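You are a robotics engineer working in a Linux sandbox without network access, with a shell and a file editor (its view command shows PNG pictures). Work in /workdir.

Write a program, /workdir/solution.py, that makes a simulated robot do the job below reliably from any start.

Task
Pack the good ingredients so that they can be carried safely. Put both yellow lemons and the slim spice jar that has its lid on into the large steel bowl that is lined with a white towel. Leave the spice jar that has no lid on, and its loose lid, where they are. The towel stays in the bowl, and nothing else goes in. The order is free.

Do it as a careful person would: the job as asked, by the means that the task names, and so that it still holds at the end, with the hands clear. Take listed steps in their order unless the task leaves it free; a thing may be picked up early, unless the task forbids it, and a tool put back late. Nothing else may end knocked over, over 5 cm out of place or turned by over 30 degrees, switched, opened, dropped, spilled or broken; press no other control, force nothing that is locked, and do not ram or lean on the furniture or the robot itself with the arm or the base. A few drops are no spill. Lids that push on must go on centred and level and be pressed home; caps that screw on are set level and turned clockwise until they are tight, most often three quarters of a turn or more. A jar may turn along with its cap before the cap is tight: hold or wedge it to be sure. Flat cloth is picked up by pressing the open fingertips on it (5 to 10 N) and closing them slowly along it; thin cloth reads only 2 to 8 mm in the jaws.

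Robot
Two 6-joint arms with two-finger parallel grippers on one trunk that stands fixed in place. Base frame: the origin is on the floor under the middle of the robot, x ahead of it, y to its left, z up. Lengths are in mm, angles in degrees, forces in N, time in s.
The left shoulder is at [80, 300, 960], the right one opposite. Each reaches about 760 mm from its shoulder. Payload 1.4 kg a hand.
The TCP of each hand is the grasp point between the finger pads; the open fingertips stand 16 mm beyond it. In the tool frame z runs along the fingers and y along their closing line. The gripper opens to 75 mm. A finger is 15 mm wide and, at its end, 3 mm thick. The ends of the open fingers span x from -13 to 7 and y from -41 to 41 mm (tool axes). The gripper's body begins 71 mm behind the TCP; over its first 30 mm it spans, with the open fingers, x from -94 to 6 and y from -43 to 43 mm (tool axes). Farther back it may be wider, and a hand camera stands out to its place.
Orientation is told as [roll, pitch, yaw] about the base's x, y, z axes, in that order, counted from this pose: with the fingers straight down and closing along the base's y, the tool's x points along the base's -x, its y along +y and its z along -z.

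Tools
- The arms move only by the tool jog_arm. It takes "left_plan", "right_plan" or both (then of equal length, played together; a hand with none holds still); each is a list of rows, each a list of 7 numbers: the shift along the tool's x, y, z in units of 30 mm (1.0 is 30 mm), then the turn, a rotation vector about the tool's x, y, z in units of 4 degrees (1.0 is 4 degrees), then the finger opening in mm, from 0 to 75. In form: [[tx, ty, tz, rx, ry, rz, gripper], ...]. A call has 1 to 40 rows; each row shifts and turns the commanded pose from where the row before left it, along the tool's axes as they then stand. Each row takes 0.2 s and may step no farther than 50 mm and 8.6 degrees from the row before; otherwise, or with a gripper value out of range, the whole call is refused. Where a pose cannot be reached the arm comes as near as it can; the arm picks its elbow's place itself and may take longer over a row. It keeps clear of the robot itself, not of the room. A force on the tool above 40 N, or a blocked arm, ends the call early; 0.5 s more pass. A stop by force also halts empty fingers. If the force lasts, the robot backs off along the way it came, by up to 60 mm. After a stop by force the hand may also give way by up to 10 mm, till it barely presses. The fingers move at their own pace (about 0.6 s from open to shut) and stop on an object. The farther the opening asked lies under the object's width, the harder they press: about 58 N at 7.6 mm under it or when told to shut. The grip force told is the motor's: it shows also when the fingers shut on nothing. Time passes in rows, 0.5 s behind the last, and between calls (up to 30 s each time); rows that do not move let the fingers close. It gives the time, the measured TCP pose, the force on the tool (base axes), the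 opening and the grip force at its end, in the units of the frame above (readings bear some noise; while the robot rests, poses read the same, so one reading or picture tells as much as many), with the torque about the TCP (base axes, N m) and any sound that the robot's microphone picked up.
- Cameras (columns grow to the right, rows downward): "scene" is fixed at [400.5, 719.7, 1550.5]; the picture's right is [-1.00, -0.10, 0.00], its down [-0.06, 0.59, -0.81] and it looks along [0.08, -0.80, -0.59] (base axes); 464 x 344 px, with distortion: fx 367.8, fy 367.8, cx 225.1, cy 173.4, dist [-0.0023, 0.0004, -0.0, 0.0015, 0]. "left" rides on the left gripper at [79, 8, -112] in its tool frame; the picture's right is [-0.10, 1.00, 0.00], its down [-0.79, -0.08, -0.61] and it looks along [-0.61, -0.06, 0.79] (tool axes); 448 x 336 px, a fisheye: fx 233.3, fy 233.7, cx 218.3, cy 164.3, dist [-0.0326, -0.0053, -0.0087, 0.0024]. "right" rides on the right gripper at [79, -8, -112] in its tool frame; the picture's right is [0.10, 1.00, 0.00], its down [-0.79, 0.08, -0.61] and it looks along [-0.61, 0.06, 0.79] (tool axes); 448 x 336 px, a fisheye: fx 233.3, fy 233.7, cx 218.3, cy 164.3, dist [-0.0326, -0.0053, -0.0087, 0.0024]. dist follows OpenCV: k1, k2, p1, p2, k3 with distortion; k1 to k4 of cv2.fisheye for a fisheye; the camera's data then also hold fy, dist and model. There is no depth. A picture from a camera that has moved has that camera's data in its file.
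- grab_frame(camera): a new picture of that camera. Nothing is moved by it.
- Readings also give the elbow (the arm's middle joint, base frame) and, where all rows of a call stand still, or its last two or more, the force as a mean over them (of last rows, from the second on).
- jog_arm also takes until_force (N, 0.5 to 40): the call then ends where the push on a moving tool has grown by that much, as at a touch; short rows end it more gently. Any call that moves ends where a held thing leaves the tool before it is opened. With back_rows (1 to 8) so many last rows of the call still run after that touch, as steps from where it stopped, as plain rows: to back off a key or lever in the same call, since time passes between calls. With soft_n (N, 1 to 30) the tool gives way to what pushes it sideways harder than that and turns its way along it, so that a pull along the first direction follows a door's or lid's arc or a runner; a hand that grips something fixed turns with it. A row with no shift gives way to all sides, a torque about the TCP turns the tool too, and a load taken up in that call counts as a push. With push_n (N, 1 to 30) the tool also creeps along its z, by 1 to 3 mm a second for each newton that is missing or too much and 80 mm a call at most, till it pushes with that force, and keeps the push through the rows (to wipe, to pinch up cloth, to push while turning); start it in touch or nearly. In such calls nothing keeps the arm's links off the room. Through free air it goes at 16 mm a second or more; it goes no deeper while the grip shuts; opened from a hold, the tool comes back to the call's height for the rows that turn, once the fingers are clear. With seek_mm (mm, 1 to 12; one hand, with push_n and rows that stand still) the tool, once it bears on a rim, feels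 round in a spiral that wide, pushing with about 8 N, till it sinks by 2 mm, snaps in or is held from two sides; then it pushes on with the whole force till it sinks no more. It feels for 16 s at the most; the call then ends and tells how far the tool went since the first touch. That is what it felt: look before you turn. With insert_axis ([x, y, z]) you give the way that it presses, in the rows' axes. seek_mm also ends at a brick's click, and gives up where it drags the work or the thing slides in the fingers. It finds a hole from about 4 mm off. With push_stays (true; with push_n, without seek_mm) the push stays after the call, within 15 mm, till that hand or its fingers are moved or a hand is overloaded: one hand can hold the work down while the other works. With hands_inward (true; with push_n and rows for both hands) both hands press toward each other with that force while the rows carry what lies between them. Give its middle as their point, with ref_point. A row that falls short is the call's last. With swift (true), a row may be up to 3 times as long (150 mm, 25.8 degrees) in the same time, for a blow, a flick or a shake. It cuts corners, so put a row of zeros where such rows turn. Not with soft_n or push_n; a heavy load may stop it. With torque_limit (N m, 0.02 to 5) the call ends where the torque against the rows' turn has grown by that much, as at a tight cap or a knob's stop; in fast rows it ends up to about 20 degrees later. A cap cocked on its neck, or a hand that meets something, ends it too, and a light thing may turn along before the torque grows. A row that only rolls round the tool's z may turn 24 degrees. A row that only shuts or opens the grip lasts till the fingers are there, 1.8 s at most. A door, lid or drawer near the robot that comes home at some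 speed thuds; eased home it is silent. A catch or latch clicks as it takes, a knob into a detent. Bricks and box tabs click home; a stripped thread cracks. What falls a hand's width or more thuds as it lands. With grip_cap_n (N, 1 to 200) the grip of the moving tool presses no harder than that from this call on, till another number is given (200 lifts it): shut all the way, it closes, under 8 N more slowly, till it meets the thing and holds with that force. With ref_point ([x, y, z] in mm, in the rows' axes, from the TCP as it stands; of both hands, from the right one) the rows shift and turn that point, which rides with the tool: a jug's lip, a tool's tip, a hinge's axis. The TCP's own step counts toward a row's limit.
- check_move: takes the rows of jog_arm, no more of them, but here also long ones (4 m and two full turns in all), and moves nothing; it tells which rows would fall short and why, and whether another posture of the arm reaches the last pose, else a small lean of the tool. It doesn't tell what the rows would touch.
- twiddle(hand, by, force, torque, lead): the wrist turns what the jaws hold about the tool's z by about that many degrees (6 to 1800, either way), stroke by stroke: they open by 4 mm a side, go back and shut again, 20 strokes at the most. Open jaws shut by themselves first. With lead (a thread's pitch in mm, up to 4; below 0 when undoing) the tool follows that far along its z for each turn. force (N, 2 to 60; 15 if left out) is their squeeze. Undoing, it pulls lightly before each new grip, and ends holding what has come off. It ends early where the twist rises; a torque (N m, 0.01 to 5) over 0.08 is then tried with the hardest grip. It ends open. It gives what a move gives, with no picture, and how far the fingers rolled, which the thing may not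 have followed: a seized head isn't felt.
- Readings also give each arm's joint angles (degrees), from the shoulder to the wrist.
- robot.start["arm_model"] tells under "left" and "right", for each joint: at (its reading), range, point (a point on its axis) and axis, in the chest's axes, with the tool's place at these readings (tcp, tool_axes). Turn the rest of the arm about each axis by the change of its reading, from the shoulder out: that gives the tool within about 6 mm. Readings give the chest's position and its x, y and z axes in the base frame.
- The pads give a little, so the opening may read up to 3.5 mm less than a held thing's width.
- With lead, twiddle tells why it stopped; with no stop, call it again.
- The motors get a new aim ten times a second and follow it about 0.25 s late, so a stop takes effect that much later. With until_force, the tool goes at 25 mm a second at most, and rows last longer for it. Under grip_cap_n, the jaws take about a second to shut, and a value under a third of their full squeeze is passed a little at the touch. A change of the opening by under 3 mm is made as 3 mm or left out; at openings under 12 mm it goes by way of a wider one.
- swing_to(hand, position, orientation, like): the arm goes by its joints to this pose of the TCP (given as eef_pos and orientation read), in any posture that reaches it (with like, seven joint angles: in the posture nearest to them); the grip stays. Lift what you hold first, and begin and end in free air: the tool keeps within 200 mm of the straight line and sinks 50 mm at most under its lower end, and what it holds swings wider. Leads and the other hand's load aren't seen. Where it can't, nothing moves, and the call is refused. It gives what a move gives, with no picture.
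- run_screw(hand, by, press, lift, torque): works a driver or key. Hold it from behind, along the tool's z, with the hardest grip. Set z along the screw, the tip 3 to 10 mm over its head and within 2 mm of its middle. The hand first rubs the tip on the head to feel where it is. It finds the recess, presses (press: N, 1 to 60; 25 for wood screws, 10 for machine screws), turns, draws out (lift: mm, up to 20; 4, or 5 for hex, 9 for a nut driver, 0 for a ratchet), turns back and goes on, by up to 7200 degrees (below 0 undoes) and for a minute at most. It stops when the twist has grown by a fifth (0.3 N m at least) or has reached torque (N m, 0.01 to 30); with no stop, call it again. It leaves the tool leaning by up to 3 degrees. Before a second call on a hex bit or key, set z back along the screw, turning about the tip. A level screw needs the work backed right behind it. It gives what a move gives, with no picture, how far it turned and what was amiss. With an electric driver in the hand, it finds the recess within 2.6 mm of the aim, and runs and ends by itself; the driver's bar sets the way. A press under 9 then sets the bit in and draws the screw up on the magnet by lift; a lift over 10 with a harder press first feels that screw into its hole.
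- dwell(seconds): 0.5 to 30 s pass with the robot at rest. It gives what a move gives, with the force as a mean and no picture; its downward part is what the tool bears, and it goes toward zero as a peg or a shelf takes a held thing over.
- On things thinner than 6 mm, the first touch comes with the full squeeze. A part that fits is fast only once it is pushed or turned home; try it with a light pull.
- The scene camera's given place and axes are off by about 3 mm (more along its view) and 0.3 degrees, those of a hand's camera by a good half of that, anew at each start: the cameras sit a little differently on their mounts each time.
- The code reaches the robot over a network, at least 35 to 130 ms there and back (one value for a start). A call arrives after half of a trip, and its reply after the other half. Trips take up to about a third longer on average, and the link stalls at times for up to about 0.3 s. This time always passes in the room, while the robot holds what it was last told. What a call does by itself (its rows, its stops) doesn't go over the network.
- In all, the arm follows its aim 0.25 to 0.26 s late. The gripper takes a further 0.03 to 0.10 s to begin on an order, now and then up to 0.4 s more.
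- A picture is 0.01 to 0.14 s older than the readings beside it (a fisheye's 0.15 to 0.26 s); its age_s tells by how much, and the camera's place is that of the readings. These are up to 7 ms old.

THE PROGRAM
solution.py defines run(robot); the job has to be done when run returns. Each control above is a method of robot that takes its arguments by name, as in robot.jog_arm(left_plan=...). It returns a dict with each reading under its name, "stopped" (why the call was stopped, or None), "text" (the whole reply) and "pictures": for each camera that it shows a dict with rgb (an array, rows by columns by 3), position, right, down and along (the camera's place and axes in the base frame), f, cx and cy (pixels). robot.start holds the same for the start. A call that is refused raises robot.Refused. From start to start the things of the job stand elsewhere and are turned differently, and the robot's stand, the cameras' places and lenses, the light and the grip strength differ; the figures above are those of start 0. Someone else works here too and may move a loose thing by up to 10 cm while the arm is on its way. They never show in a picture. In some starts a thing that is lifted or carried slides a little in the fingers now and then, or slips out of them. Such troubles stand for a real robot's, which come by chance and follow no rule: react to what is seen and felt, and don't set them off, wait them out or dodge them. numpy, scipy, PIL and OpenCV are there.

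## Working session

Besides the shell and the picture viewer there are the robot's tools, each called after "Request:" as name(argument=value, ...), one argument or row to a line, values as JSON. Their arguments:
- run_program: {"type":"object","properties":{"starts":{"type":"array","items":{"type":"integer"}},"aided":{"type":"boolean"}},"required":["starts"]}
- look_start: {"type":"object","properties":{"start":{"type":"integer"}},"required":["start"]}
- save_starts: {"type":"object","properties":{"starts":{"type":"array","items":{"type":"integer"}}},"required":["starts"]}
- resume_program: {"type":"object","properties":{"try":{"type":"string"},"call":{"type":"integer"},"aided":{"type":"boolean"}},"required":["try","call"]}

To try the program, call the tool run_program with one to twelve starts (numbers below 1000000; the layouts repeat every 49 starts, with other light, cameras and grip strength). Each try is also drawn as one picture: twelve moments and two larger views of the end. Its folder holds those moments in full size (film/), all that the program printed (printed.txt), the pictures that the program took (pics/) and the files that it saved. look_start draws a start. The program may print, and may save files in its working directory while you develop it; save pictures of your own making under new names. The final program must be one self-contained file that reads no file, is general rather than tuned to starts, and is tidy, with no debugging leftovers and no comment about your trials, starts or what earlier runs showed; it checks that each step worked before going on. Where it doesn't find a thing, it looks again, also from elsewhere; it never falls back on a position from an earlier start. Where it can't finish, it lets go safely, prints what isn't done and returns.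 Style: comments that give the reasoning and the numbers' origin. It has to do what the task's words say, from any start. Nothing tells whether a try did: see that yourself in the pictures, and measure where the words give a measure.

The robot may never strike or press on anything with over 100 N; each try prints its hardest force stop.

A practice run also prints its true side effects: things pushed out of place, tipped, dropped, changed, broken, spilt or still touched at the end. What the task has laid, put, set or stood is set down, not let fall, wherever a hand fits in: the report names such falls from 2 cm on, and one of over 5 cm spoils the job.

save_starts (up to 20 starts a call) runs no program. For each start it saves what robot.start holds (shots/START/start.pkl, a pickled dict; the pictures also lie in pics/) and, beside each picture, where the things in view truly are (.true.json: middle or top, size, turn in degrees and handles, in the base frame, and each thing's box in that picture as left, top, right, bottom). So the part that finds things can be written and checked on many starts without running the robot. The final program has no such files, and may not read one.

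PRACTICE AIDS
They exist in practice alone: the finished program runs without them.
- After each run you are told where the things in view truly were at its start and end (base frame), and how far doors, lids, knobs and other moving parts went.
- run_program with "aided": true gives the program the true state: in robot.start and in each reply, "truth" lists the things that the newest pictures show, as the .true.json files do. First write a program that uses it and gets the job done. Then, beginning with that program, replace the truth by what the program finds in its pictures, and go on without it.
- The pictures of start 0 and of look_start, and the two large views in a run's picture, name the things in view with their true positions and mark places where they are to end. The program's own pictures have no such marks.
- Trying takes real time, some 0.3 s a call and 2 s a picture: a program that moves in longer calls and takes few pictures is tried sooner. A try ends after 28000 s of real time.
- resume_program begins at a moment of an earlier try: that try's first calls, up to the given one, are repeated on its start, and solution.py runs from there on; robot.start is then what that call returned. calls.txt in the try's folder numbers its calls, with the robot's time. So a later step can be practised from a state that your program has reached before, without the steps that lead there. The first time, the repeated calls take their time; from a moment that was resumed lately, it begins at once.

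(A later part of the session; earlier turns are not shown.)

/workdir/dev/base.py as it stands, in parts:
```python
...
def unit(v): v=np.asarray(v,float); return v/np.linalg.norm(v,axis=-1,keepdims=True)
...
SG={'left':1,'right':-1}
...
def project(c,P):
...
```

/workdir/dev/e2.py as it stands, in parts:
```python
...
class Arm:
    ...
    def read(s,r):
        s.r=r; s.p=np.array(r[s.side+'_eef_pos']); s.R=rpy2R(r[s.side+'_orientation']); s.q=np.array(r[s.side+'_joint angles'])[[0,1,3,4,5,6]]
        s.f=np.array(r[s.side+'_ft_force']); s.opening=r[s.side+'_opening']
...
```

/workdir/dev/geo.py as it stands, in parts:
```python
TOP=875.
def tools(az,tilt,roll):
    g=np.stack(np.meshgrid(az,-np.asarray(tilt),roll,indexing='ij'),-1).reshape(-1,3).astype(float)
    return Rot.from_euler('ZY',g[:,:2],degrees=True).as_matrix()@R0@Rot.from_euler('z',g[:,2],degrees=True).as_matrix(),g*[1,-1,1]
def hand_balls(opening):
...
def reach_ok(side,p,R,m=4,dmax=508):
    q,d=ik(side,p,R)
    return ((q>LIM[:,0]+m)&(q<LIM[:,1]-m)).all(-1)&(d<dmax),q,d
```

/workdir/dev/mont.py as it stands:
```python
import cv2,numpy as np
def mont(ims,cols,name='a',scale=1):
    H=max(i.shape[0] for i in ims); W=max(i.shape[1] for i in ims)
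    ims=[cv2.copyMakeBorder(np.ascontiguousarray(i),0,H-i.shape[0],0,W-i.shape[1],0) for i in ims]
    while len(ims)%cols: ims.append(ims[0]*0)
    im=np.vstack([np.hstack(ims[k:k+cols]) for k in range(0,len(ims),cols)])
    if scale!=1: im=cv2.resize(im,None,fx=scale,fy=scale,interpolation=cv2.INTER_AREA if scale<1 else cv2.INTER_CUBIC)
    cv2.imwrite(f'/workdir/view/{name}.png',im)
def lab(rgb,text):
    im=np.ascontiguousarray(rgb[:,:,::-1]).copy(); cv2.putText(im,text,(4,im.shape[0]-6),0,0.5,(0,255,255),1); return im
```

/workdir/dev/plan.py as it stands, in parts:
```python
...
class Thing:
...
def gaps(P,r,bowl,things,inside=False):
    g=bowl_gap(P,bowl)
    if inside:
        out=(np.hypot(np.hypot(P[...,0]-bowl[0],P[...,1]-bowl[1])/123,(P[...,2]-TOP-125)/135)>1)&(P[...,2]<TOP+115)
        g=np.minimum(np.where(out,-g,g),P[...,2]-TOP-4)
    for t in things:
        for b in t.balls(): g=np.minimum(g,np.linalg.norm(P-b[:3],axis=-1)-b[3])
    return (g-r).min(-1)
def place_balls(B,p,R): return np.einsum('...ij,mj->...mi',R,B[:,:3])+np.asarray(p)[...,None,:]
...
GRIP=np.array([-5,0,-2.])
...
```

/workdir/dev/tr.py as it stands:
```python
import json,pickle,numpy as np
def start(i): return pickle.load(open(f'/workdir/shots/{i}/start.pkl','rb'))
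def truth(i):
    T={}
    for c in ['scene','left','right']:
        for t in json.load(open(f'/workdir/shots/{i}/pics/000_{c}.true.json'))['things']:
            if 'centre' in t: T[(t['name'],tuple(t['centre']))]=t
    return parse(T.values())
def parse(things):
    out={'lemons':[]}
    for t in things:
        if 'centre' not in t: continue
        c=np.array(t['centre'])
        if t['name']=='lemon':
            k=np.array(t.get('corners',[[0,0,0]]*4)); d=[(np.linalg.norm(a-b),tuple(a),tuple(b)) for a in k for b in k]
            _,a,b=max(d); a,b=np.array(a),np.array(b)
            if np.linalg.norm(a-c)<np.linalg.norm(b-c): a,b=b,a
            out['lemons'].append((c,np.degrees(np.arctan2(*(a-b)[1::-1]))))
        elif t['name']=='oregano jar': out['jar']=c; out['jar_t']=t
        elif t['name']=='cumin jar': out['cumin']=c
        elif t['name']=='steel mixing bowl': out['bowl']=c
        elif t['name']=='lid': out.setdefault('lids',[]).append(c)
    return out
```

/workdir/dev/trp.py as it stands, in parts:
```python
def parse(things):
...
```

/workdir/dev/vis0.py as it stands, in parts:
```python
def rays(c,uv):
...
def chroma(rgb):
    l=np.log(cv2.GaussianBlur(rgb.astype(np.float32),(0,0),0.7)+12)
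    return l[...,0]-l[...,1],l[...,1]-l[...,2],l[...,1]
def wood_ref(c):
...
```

```bash
cd /workdir/dev; cat > vis1.py <<'EOF'
from scipy import ndimage
from scipy.optimize import least_squares
def split(mask,least):
    out=[]
    labels,n=ndimage.label(mask)
    for k,box in enumerate(ndimage.find_objects(labels),1):
        part=np.pad(ndimage.binary_fill_holes(labels[box]==k),1)
        if part.sum()<least: continue
        depth=ndimage.distance_transform_edt(part); seeds=[]
        for level in depth.max()*0.9**np.arange(2,14):
            cores,m=ndimage.label(depth>=level)
            for j in set(range(1,m+1))-{cores[s] for s in seeds}:
                s=np.unravel_index(np.argmax(depth*(cores==j)),depth.shape)
                if depth[s]>max(1.2*level,level+1.2) or not seeds: seeds.append(s)
        yx=np.argwhere(part)
        owner=np.argmin([((yx-s)**2).sum(1)-depth[s]**2 for s in seeds],0)
        for j in range(len(seeds)):
            if (owner==j).sum()>=least: out.append(yx[owner==j][:,::-1]+[box[1].start-1,box[0].start-1])
    return out
def tangent_planes(c,px):
    hull=cv2.convexHull(px.astype(np.int32))[:,0].astype(float)
    D=rays(c,hull); m=rays(c,px.mean(0)); e1=unit(np.cross(m,c['down'])); e2=np.cross(m,e1)
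    a=np.radians(np.arange(0,360,10)); E=np.outer(np.cos(a),e1)+np.outer(np.sin(a),e2)
    s=((D/(D@m)[:,None])@E.T).max(0)+0.3/c['f']
    return unit(E-s[:,None]*m),m
def lemon_extent(t): return np.sqrt(28.7**2+(40.5**2-28.7**2)*t*t)
def lid_extent(t): return 19.5*np.sqrt(np.maximum(1-t*t,0))+9*np.abs(t)
def fit_body(c,N,extent,axes,z,z_sd):
    "centre and misfit for each axis"
    H=extent(axes@N.T); o=c['position']; A=np.vstack([N,[0,0,1]])
    B=np.hstack([-H,np.full((len(axes),1),z-o[2])]); w=np.ones_like(B); w[:,-1]=1/z_sd**2*4
    for it in range(12):
        X=np.linalg.solve(np.einsum('ak,ki,kj->aij',w,A,A),((w*B)@A)[...,None])[...,0]
        r=X@A.T-B; sd=0.5+0.6*np.linalg.norm(X,axis=1,keepdims=True)/c['f']; e=r[:,:-1]/sd
        w[:,:-1]=np.where(e>0,1/(1+e*e),1/np.sqrt(1+e*e/9))/sd**2
    cost=np.where(e>0,np.log1p(e*e),18*(np.sqrt(1+e*e/9)-1)).sum(1)/4+(r[:,-1]/z_sd)**2
    return X+o,cost,(np.abs(e)<1.5).mean(1)
YAWS=np.arange(0,180,6.); LEVEL=np.stack([np.cos(np.radians(YAWS)),np.sin(np.radians(YAWS)),0*YAWS],-1); UP=np.array([0,0,1.])
def feats(c,ref):
    u,v,l=chroma(c['rgb']); return u-ref[0],v-ref[1],l-ref[2]
def yellow(F): return (F[1]>0.30)&(F[0]<0.10+0.08*F[1])&(F[0]>-0.25)
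def green(F): return (F[0]<-0.48)&(F[1]>-0.3)
def sample(img,uv):
    return ndimage.map_coordinates(img,[uv[...,1],uv[...,0]],order=1,cval=np.nan)
def woodness(F): return np.clip(1+(F[0]*0.19+F[1]*0.37)/(0.19**2+0.37**2),0,1)
RING=np.stack([np.cos(np.radians(np.arange(0,360,4))),np.sin(np.radians(np.arange(0,360,4))),np.zeros(90)],-1)
def search_bowl(c,F):
    W=woodness(F); x,y=np.meshgrid(np.arange(380,800,7.),np.arange(-300,301,7.)); C=np.stack([x,y,1000+0*x],-1).reshape(-1,1,3)
    ring=lambda r: sample(W,project(c,C+r*RING[::2]))
    s=np.nan_to_num(ring(138)-ring(118)).mean(1)-np.nan_to_num(ring(70)).mean(1)
    return C[s.argmax(),0],s.max()
def rim_edges(c,F,C,span):
    W=woodness(F); off=np.linspace(-span,span,41)
    uv=project(c,C+(128+off)[None,:,None]*RING[:,None]); S=sample(W,uv)
    bad=np.isnan(S).any(1); S=np.nan_to_num(S)
    step=ndimage.correlate1d(S,np.r_[-np.ones(6),0,np.ones(6)]/6,axis=1,mode='nearest')
    j=step.argmax(1); k=np.arange(len(S)); ok=~bad&(step[k,j]>0.45)&(j>1)&(j<39)
    return uv[k,j][ok]
def moved(c,x,pivot):
    D=Rot.from_rotvec(x[:3],degrees=True).as_matrix(); k=dict(c)
    for n in ('right','down','along'): k[n]=D@c[n]
    k['position']=pivot+x[3:]+D@(c['position']-pivot); return k
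def rim_miss(c,uv,C):
    D=rays(c,uv); P=c['position']+D*((C[2]-c['position'][2])/np.minimum(D[:,2],-0.05))[:,None]
    rad=(P-C)[:,:2]; r=np.linalg.norm(rad,axis=1); out=np.c_[rad/r[:,None],0*r]
    n=unit(np.cross(np.cross(UP,out),D))
    return (r-128)*np.abs((n*out).sum(1))
def fit_bowl(c,F):
    C,s=search_bowl(c,F)
    for span in (20,12):
        uv=rim_edges(c,F,C,span)
        r=least_squares(lambda x: rim_miss(c,uv,np.r_[x,1000]),C[:2],loss='cauchy',f_scale=2); C=np.r_[r.x,1000]
    return C,s,(np.abs(r.fun)<3).sum()
def fit_hand(c,F,C,pivot):
    W=woodness(F); x=np.zeros(6)
    g=np.stack(np.meshgrid(np.arange(-70,71,7.),np.arange(-70,71,7.),np.arange(-30,31,10.)),-1).reshape(-1,1,3)
    ring=lambda r: sample(W,project(c,C+g+r*RING[::2]))
    s=np.nan_to_num(ring(137)-ring(119)).mean(1); C1=C+g[s.argmax(),0]
    uv=rim_edges(c,F,C1,22)
    for span,fs in ((14,4),(10,2),(10,1.5)):
        if len(uv)<12: return None,0
        def res(x):
            e=rim_miss(moved(c,x,pivot),uv,C)/fs
            return np.r_[np.sign(e)*np.sqrt(np.log1p(e*e))*0.7,x[:3]/3.5,x[3:]/8]
        if span==14: x=least_squares(lambda x: np.r_[rim_miss(moved(c,x,pivot),uv,C)/4,x[:3]/3.5,x[3:]/8],x,loss='soft_l1').x
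        x=least_squares(res,x).x; n=(np.abs(rim_miss(moved(c,x,pivot),uv,C))<2.5).sum()
        uv=rim_edges(moved(c,x,pivot),F,C,span)
    return x,n
EOF
cat > a5.py <<'EOF'
for f in ('base','geo','vis0','vis1'): exec(open(f+'.py').read())
import tr
E=[];LE=[];JE=[]
for i in range(40):
    c=tr.start(i)['pictures']['scene']; T=tr.truth(i); F=feats(c,wood_ref(c))
    C,s,n=fit_bowl(c,F); E.append([*(C-T['bowl'])[:2],s*100,n]); out=''
    for px in split(yellow(F),12):
        N,m=tangent_planes(c,px)
        if m[2]>-.1: continue
        X,cost,fr=fit_body(c,N,lemon_extent,LEVEL,903,3); j=cost.argmin()
        X2,cost2,fr2=fit_body(c,N,lid_extent,UP[None],884,3)
        if not(300<X[j,0]<900 and abs(X[j,1])<600): continue
        p,a=min(T['lemons'],key=lambda l:np.linalg.norm(l[0]-X[j]))
        if np.linalg.norm(p-X[j])<25: LE.append([i,*(X[j]-p),(YAWS[j]-a+90)%180-90,cost[j],fr[j]*100,cost2[0]])
        else: out+=f' other {X2[0]-T["bowl"]} lem {cost[j]:.0f} lid {cost2[0]:.0f}'
    for px in split(green(F),8):
        N,m=tangent_planes(c,px)
        if m[2]>-.1: continue
        X,cost,fr=fit_body(c,N,lid_extent,UP[None],969,3); X2,cost2,_=fit_body(c,N,lid_extent,LEVEL,895,3)
        if not(300<X[0,0]<900 and abs(X[0,1])<600): continue
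        JE.append([i,*(X[0]-T['jar']-[0,0,44]),cost[0],fr[0]*100,cost2.min()])
    if out and i<20: print(i,out)
E=np.array(E);LE=np.array(LE);JE=np.array(JE)
print('bowl',E.mean(0),E.std(0),E.min(0),E.max(0))
print('lemons',len(LE),np.median(LE,0),LE.std(0)); print(LE[(np.abs(LE[:,1:3]).max(1)>9)|(np.abs(LE[:,4])>15)|(LE[:,5]>8)])
print('jar',len(JE),np.median(JE,0),JE.std(0)); print(JE[(np.abs(JE[:,1:3]).max(1)>9)|(JE[:,4]>8)])
EOF
python3 a5.py
```

```text
2  other [ 122.6 -289.9  -53.3] lem 23 lid 3
3  other [ 117.4 -286.8  -53.3] lem 24 lid 10
5  other [ 101.4 -288.2  -53.1] lem 28 lid 15
6  other [ 124.3 -281.1  -53.2] lem 22 lid 8
7  other [ 122.9 -283.8  -53.4] lem 28 lid 4
8  other [ 121.7 -279.7  -53.6] lem 28 lid 5
9  other [ 114.7 -290.8  -53.2] lem 23 lid 4
11  other [ 123.8 -281.9  -53.3] lem 26 lid 1
12  other [ 23.4 -66.2 -53.1] lem 34 lid 25
13  other [ 116.6 -276.3  -53.3] lem 27 lid 2
14  other [ 124.9 -288.4  -52.9] lem 20 lid 1
15  other [ 129.8 -290.6  -53.1] lem 19 lid 1
16  other [  93.2 -300.2  -53.1] lem 28 lid 17
17  other [ 106.2 -257.6  -53.1] lem 32 lid 22
18  other [  96.2 -289.9  -53.1] lem 27 lid 16
bowl [ 0.1 -1.2 72.  18.2] [ 4.5  5.3 10.6 14.9] [ -9.7 -12.9  36.5   0. ] [11.8 14.3 86.9 49. ]
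lemons 79 [ 19.    0.1  -0.7   0.6  -0.2   5.   97.2 226.1] [11.6  4.2  6.   0.6  8.7  3.4 10.7 64.9]
[[  2.    3.   -5.1   1.1  -4.7   8.8  86.1 284.6]
 [  4.    1.    3.5   1.9  -4.1  18.7  58.3 338.6]
 [  5.    0.   -0.6   1.8  -2.2  11.3  80.6 352.8]
 [  6.    0.9   9.8   0.4  -8.6   5.7  88.9 133.1]
 [  9.    0.4  -5.    0.4  23.2   5.   94.4 146.4]
 [ 10.    1.    8.   -0.3 -25.3   6.8  80.6 196.4]
 [ 11.    5.8  -0.7   1.5   5.6   8.6  83.3 317.2]
 [ 12.    5.5 -24.   -0.2 -32.6  16.3  41.7  55.5]
 [ 15.    9.6 -11.4   0.1   3.4   1.6 100.  105.3]
 [ 15.    6.5  -9.2   0.4  -1.9   4.5  97.2 193.1]
 [ 18.   -7.1  -0.3  -0.   26.9   4.3  83.3 181.6]
 [ 20.   10.2  -8.1   0.6   1.    3.  100.  247.4]
 [ 21.   -6.3   6.1  -0.2  -1.3   8.3  75.  163.8]
 [ 22.    0.2  -1.5   1.5  -4.1  10.5  80.6 304.1]
 [ 23.   -0.4  -3.3   1.4  -7.8   8.5  86.1 316.7]
 [ 30.    5.8  -2.7   1.4  -4.1  11.   83.3 311.2]
 [ 31.    0.7  -1.1   1.2  -1.7  10.8  80.6 266.6]
 [ 32.   -7.1  15.2   0.5   0.    4.9  91.7 158.8]
 [ 32.   -5.3   8.5   1.7   0.    8.1  94.4 300.8]
 [ 33.    2.4  10.   -0.5  19.3   6.4  80.6 179.6]
 [ 35.   -1.5  12.   -0.2 -11.8   0.7 100.  188.9]
 [ 38.   -1.1  11.7  -0.3  30.2  11.8  55.6 103. ]
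 [ 39.   -6.8  -1.1   1.5   2.3  11.   88.9 312.1]]
jar 40 [19.5 -1.2  0.1 -0.3 12.  50.   4.5] [11.5  5.4  7.4  0.1  2.9 13.5  2. ]
[[  0.   -0.2   0.1  -0.5   8.6  66.7   1.7]
 [  1.   -9.    0.1  -0.5  10.3  55.6   3.2]
 [  2.    0.8  -9.9  -0.3  12.5  52.8   3.5]
 [  3.    2.4  -7.6  -0.3  12.   50.    6.7]
 [  4.   -1.5   6.   -0.4   9.7  58.3   2.8]
 [  5.   -0.9  -9.1  -0.3  14.3  47.2   4.9]
 [  6.    2.2  -0.4  -0.2  13.1  36.1   6.4]
 [  7.   -1.2  -0.5  -0.2  13.2  41.7   5.9]
 [  9.   -2.4 -13.8  -0.2  16.2  44.4   8.1]
 [ 10.   -6.8   2.   -0.3  11.4  52.8   4.8]
 [ 11.   -1.3  -4.7  -0.4  12.3  52.8   3.3]
 [ 12.   16.3  -2.2  -0.2  18.6  44.4   6.9]
 [ 13.   -2.3   3.2  -0.4  12.   47.2   3.7]
 [ 14.    4.6 -10.4  -0.2  12.   50.    5.1]
 [ 15.    7.1 -13.3  -0.1  11.7  50.    5.3]
 [ 16.   -7.5  -5.6  -0.2  12.6  36.1   6. ]
 [ 17.    0.1  12.8  -0.3  10.3  52.8   3.3]
 [ 18.   -2.6  -2.8  -0.3  11.5  38.9   4.5]
 [ 19.   -3.2  -4.6  -0.3  12.5  55.6   4. ]
 [ 20.    8.5  -6.6  -0.3  12.9  30.6   5.3]
 [ 21.  -10.1   6.9  -0.2  14.4  41.7   6.6]
 [ 22.   -4.9   0.1  -0.2  10.6  55.6   3.7]
 [ 23.   -0.7  -4.5  -0.3  10.8  50.    3.9]
 [ 24.   -4.4   3.8  -0.3   9.4  63.9   1.6]
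 [ 25.   -8.    7.1  -0.2  10.5  55.6   3.8]
 [ 26.   -2.   -4.6  -0.2  16.4  38.9   9.9]
 [ 27.    1.3  18.   -0.1  18.5  33.3   9.9]
 [ 28.   -0.3  -1.   -0.2  14.7  30.6   6.4]
 [ 29.   -8.    3.9  -0.2  14.8  38.9   6.8]
 [ 30.    5.5   3.2  -0.3  11.2  41.7   4.5]
 [ 31.    0.9   1.1  -0.3  11.7  44.4   4.1]
 [ 32.  -10.6  18.4  -0.3  10.2  58.3   4.4]
 [ 33.   -0.2   0.2  -0.3   8.6  72.2   3.5]
 [ 34.    1.1   8.3  -0.2  12.8  52.8   5.9]
 [ 35.   -6.9  13.2  -0.3   4.9  88.9   0.7]
 [ 36.   -7.2   0.7  -0.3  10.4  61.1   2.7]
 [ 37.    2.1   0.5  -0.2  11.3  44.4   3.9]
 [ 38.   -1.1   6.   -0.2  12.5  52.8   4.9]
 [ 39.   -9.    2.1  -0.3  13.   50.    4.4]]
```

```bash
cd /workdir/dev; python3 - <<'EOF'
s=open('vis1.py').read()
a=s.index('def rim_edges'); b=s.index('def moved')
s=s[:a]+'''def rim_edges(c,F,C,span):
    W=woodness(F); mid=project(c,C+128*RING); out=project(c,C+129*RING)-mid
    along=unit(np.roll(mid,-1,0)-np.roll(mid,1,0)); n=np.c_[along[:,1],-along[:,0]]; n*=np.sign((n*out).sum(1))[:,None]
    reach=span*c['f']/np.linalg.norm(C+128*RING-c['position'],axis=1)
    off=np.arange(-reach.max()-4,reach.max()+4,0.5); uv=mid[:,None]+off[None,:,None]*n[:,None]; S=sample(W,uv)
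    step=ndimage.correlate1d(S,np.r_[-np.ones(7),0,np.ones(7)]/7,axis=1,mode='nearest')
    step=np.where(np.abs(off)<reach[:,None]+1,np.nan_to_num(step),0)
    j=step.argmax(1); k=np.arange(len(S))
    return uv[k,j][step[k,j]>0.35]
'''+s[b:]
open('vis1.py','w').write(s)
EOF
python3 a5.py | grep bowl; cat > a6.py <<'EOF'
for f in ('base','geo','vis0','vis1','trp'): exec(open(f+'.py').read())
from mont import *
ims=[]
for run in ('006_start0','006_start14','006_start22'):
    print(run); L=pickle.load(open(f'../runs/{run}/log.pkl','rb')); ref={e['cam']:wood_ref(e['pic']) for e in L if e['tag']=='survey'}
    for e in L:
        if e['cam']=='scene' or not e['tag'].startswith(('survey','pre90','pre0','out','over')): continue
        c=e['pic']; F=feats(c,ref[e['cam']]); T=parse(e['truth']); s=f"  {e['cam'][0]} {e['tag']:11s}"
        if 'bowl' in T and not e['tag'].startswith('pre'):
            C=np.r_[T['bowl'][:2],1000]; x,n=fit_hand(c,F,C,e['p'])
            if x is not None:
                s+=f" rim n{n} rot(tool){e['R'].T@x[:3]} tcp{x[3:]}"; k=moved(c,x,e['p']); im=lab(c['rgb'],e['tag'])
                for u in project(k,C+128*RING): cv2.circle(im,tuple(np.round(u).astype(int).tolist()),1,(0,0,255),-1)
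                for u in rim_edges(k,F,C,10): cv2.circle(im,tuple(np.round(u).astype(int).tolist()),1,(255,0,0),-1)
                ims.append(im)
        for px in split(yellow(F),30):
            N,m=tangent_planes(c,px)
            X,cost,fr=fit_body(c,N,lemon_extent,LEVEL,903,300); j=cost.argmin()
            if not T['lemons']: continue
            p,a=min(T['lemons'],key=lambda l:np.linalg.norm(l[0]-X[j])); d=np.linalg.norm(p-c['position'])
            if np.linalg.norm(p-X[j])<60 and fr[j]>.7 and not e['tag'].startswith('out'): s+=f" | lem d{d:.0f} e{X[j]-p} yaw{(YAWS[j]-a+90)%180-90:.0f} c{cost[j]:.0f}"
        print(s)
mont(ims[:12],4)
EOF
python3 a6.py | sed 's/  */ /g; s/\[ /[/g'
```

```text
bowl [ 0.  -0.9 72.  70.1] [ 4.2  4.5 10.6  8.9] [-10.3  -9.4  36.5  36. ] [10.7  9.1 86.9 87. ]
006_start0
 l survey rim n63 rot(tool)[0.5 3. 0.4] tcp[-3.6 5.5 6.7] | lem d440 e[12.6 2.6 14.9] yaw4 c1
 r survey rim n51 rot(tool)[-1.2 2.9 -2. ] tcp[4.3 9.2 0.9] | lem d355 e[-2.2 -4.7 10.9] yaw-4 c4 | lem d738 e[54.2 5.2 -6.2] yaw-14 c5
 l pre90_jar | lem d307 e[0.5 -2.3 19.5] yaw4 c3 | lem d622 e[13.8 -5.3 16.9] yaw-16 c5
 l pre0_jar | lem d243 e[1.8 -2.3 15.4] yaw4 c4
 l over_jar rim n32 rot(tool)[-3.5 -0.7 0.2] tcp[4.8 8.4 -17.5]
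 l out_jar rim n30 rot(tool)[-3.7 -0.4 0. ] tcp[3.8 8.2 -19.8]
 r pre90_lemon | lem d220 e[-0.8 -5.5 4.3] yaw-4 c3
 r pre0_lemon | lem d141 e[-1.9 -2.9 0.8] yaw-4 c5
 r over_lemon rim n28 rot(tool)[-1.5 0.7 0.1] tcp[-0.7 2.8 -7.4] | lem d142 e[0.3 2. 2.5] yaw-11 c5
 r out_lemon rim n36 rot(tool)[-2.7 1.1 0.9] tcp[0.4 2.5 -7.8]
 l pre90_lemon | lem d223 e[4.4 0.4 4.3] yaw-2 c2
 l pre0_lemon | lem d144 e[1.7 -3. 4.3] yaw4 c2
 l over_lemon rim n41 rot(tool)[0.2 4.3 -1.3] tcp[4.8 3.5 -17.5] | lem d251 e[8.6 -11.5 19.5] yaw-61 c4 | lem d144 e[-5.2 -8.6 12.8] yaw24 c4
 l out_lemon rim n43 rot(tool)[-0.8 4.1 -0.4] tcp[3. 6.1 -15.9]
006_start14
 l survey rim n56 rot(tool)[-0.9 1. 2.1] tcp[-3.5 3.1 4.8] | lem d515 e[-11.6 -0.4 15.6] yaw-9 c1 | lem d753 e[8.6 7.2 27.7] yaw-2 c1
 r survey rim n47 rot(tool)[-2. 1.6 2.4] tcp[2.8 1.2 3.6] | lem d424 e[5.5 -5.6 7.6] yaw4 c2
 l pre90_jar | lem d406 e[-8.7 -3.6 0.1] yaw-9 c2 | lem d636 e[2.2 3.1 23.3] yaw10 c4
 l pre0_jar | lem d583 e[10.5 -19. 24. ] yaw-68 c2
 l over_jar rim n56 rot(tool)[1.7 0.6 1.3] tcp[3.5 -0.1 -2.5]
 l out_jar rim n49 rot(tool)[2.2 0.5 1.5] tcp[3.7 -1. -4.4]
 r pre90_lemon | lem d219 e[1.1 -1.9 1.3] yaw4 c4
 r pre0_lemon | lem d140 e[0.8 0.9 0. ] yaw10 c6
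 r over_lemon rim n34 rot(tool)[3.3 2.4 0.9] tcp[6.4 0. 0.5] | lem d145 e[7.1 3.4 4.5] yaw40 c5
 r out_lemon rim n48 rot(tool)[4.3 2.7 1.2] tcp[6.4 2.2 2.6]
 l pre90_lemon | lem d218 e[6.6 -2.5 -0.7] yaw-3 c2
 l pre0_lemon 
 l over_lemon rim n37 rot(tool)[-1.2 2.2 2.5] tcp[1.1 4.3 -0.5] | lem d220 e[6.9 -13. -1.7] yaw6 c8 | lem d144 e[4.6 -6.2 4. ] yaw4 c6
 l out_lemon rim n49 rot(tool)[-0.3 2.8 2. ] tcp[1.8 5.9 1.2]
006_start22
 l survey rim n74 rot(tool)[1.6 1.8 -2. ] tcp[-3.7 9.6 11. ] | lem d467 e[17.3 2. 0.6] yaw-1 c2
 r survey rim n51 rot(tool)[0.4 1.8 1.2] tcp[2.9 0.8 4.5] | lem d385 e[9.3 2.5 1.8] yaw-4 c2 | lem d732 e[-14.6 -0.2 -2.8] yaw-1 c1
 l pre90_jar | lem d365 e[16.7 -2.6 15. ] yaw-7 c1
 l pre0_jar 
 l over_jar rim n37 rot(tool)[1.5 -0.9 0.3] tcp[-0.6 5.5 -17.1]
 l out_jar rim n49 rot(tool)[2.6 -2.6 -1.6] tcp[3.2 4.4 -16.1]
 r pre90_lemon | lem d222 e[4.2 0.5 -3.6] yaw2 c4
 r pre0_lemon | lem d144 e[3.3 0.7 -4.2] yaw2 c4
 r over_lemon | lem d141 e[2.9 11.8 -1. ] yaw4 c8
 r out_lemon rim n14 rot(tool)[-1.7 0.2 1. ] tcp[-1.2 -0.6 -3.8]
 l pre90_lemon | lem d222 e[1.2 -2.5 9.2] yaw-7 c4
 l pre0_lemon | lem d144 e[4.4 -8.2 0. ] yaw-31 c7
 l over_lemon rim n33 rot(tool)[2. 1.6 0.2] tcp[11.7 -13.2 -23.5] | lem d236 e[7.8 -5.5 12.7] yaw4 c9 | lem d144 e[1.6 -12.5 10.6] yaw-22 c4
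 l out_lemon rim n35 rot(tool)[1.3 1.6 0.1] tcp[8.1 -11.4 -21.9]
```

View /workdir/view/a.png

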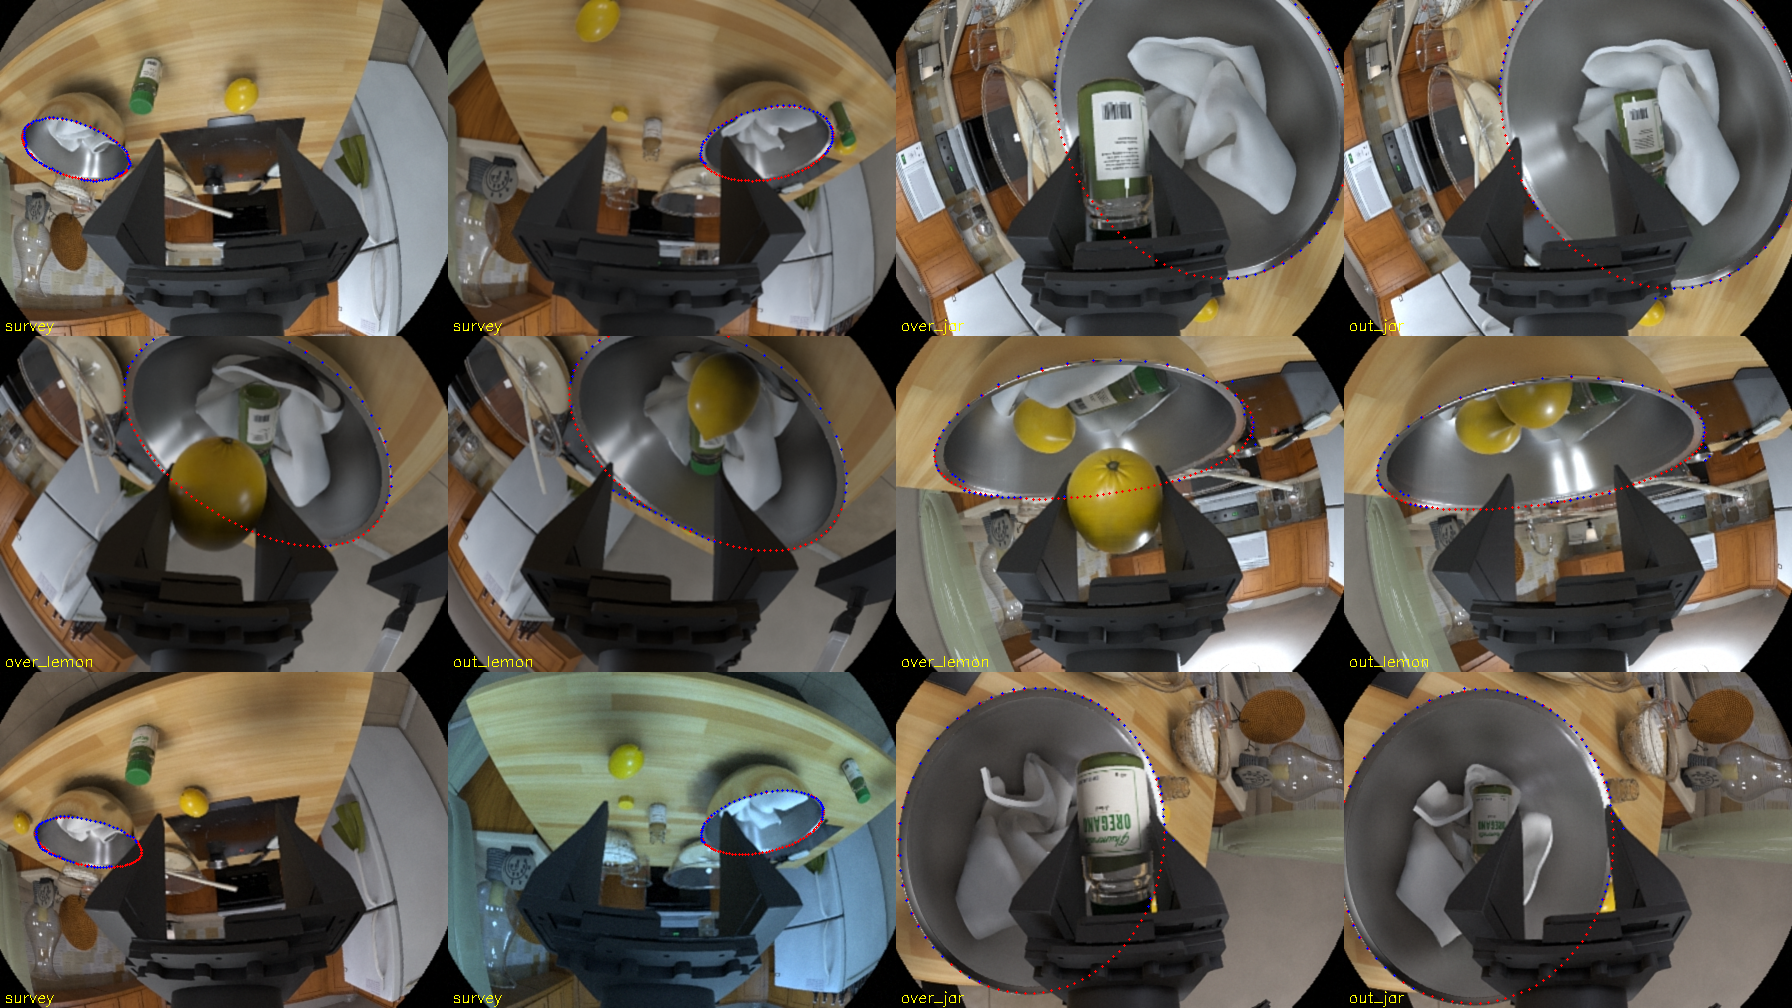

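```bash
cd /workdir/dev; cat > a7.py <<'EOF'
for f in ('base','geo','plan'): exec(open(f+'.py').read())
import tr,time
def plan_lemon(side,t,bowl,others):
    az=np.degrees(np.arctan2(t.c[1]-300*SG[side],t.c[0]-60))
    R,g=tools(az+np.arange(-90,91,5),np.arange(0,70,2.),np.arange(-180,180,5.)); y=R[:,:,1]
    skew=np.degrees(np.arcsin(np.abs(y@t.axis))); slope=np.degrees(np.arcsin(np.abs(y[:,2])))
    keep=(skew<55)&(slope<28); R,g,skew,slope=R[keep],g[keep],skew[keep],slope[keep]
    best=None
    for up,out in ((0,0),(5,0),(5,6)):
        p=t.c+[0,0,up]-R@(GRIP+[0,0,out])
        ok,q,d=reach_ok(side,p,R,dmax=510)
        if not ok.any(): continue
        R_,g_,sk,sl,p,q,d=[a[ok] for a in (R,g,skew,slope,p,q,d)]
        B=hand_balls(75); P=place_balls(B,p,R_)
        low=(P[...,2]-B[:,3]-TOP); tip=B[:,2]>-5
        floor=np.minimum(low[:,tip].min(1)+10,low[:,~tip].min(1))
        cl=np.minimum(gaps(P,B[:,3],bowl,others),floor)
        cost=0.02*sk**2+0.04*sl**2+0.06*np.maximum(25-cl,0)**2+3*np.maximum(8-cl,0)+0.02*np.maximum(d-490,0)**2+0.0005*q[:,5]**2+up+out+0.004*(g_[:,1]-20)**2
        i=cost.argmin()
        if best is None or cost[i]<best['cost']: best=dict(g=g_[i],cl=cl[i],skew=sk[i],slope=sl[i],cost=cost[i],d=d[i],up=up,out=out)
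    return best
for i in range(40):
    T=tr.truth(i); b=T['bowl']
    th=[Thing('lemon',c,[np.cos(np.radians(a)),np.sin(np.radians(a)),0]) for c,a in T['lemons']]
    cu=[Thing('open',b+[140,-200,-12],[0,0,1]),Thing('lid',b+[120,-280,-53],[0,0,1])]
    for t in th:
        side='left' if t.c[1]>b[1] else 'right'
        r=plan_lemon(side,t,b,cu)
        if r is None or r['cost']>18: print(i,t.c,round(np.hypot(t.c[0]-60,abs(t.c[1])-300)),round(np.degrees(np.arctan2(t.axis[1],t.axis[0]))),r and {k:np.round(v).astype(int).tolist() for k,v in r.items()})
EOF
python3 a7.py
```

```text
2 [697. 318. 903.] 637 -91 {'g': [47, 54, -20], 'cl': 13, 'skew': 29, 'slope': 16, 'cost': 50, 'd': 503, 'up': 5, 'out': 0}
4 [652. 306. 903.] 592 -78 {'g': [-54, 50, 10], 'cl': 14, 'skew': 17, 'slope': 8, 'cost': 23, 'd': 501, 'up': 0, 'out': 0}
6 [663. 303. 903.] 603 85 {'g': [50, 50, -10], 'cl': 14, 'skew': 28, 'slope': 8, 'cost': 31, 'd': 498, 'up': 0, 'out': 0}
7 [709. 244. 903.] 651 97 {'g': [-40, 52, 20], 'cl': 15, 'skew': 29, 'slope': 16, 'cost': 47, 'd': 504, 'up': 5, 'out': 0}
9 [696. 280. 903.] 636 -69 {'g': [-37, 50, 10], 'cl': 14, 'skew': 25, 'slope': 8, 'cost': 28, 'd': 500, 'up': 0, 'out': 0}
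16 [742. 183. 903.] 692 -84 {'g': [-40, 58, 30], 'cl': 12, 'skew': 24, 'slope': 25, 'cost': 72, 'd': 508, 'up': 5, 'out': 6}
29 [623. 333. 903.] 564 95 {'g': [-52, 32, -165], 'cl': 16, 'skew': 20, 'slope': 8, 'cost': 22, 'd': 495, 'up': 0, 'out': 0}
31 [584. 205. 903.] 533 -111 {'g': [40, 44, -5], 'cl': 17, 'skew': 25, 'slope': 3, 'cost': 21, 'd': 452, 'up': 0, 'out': 0}
```

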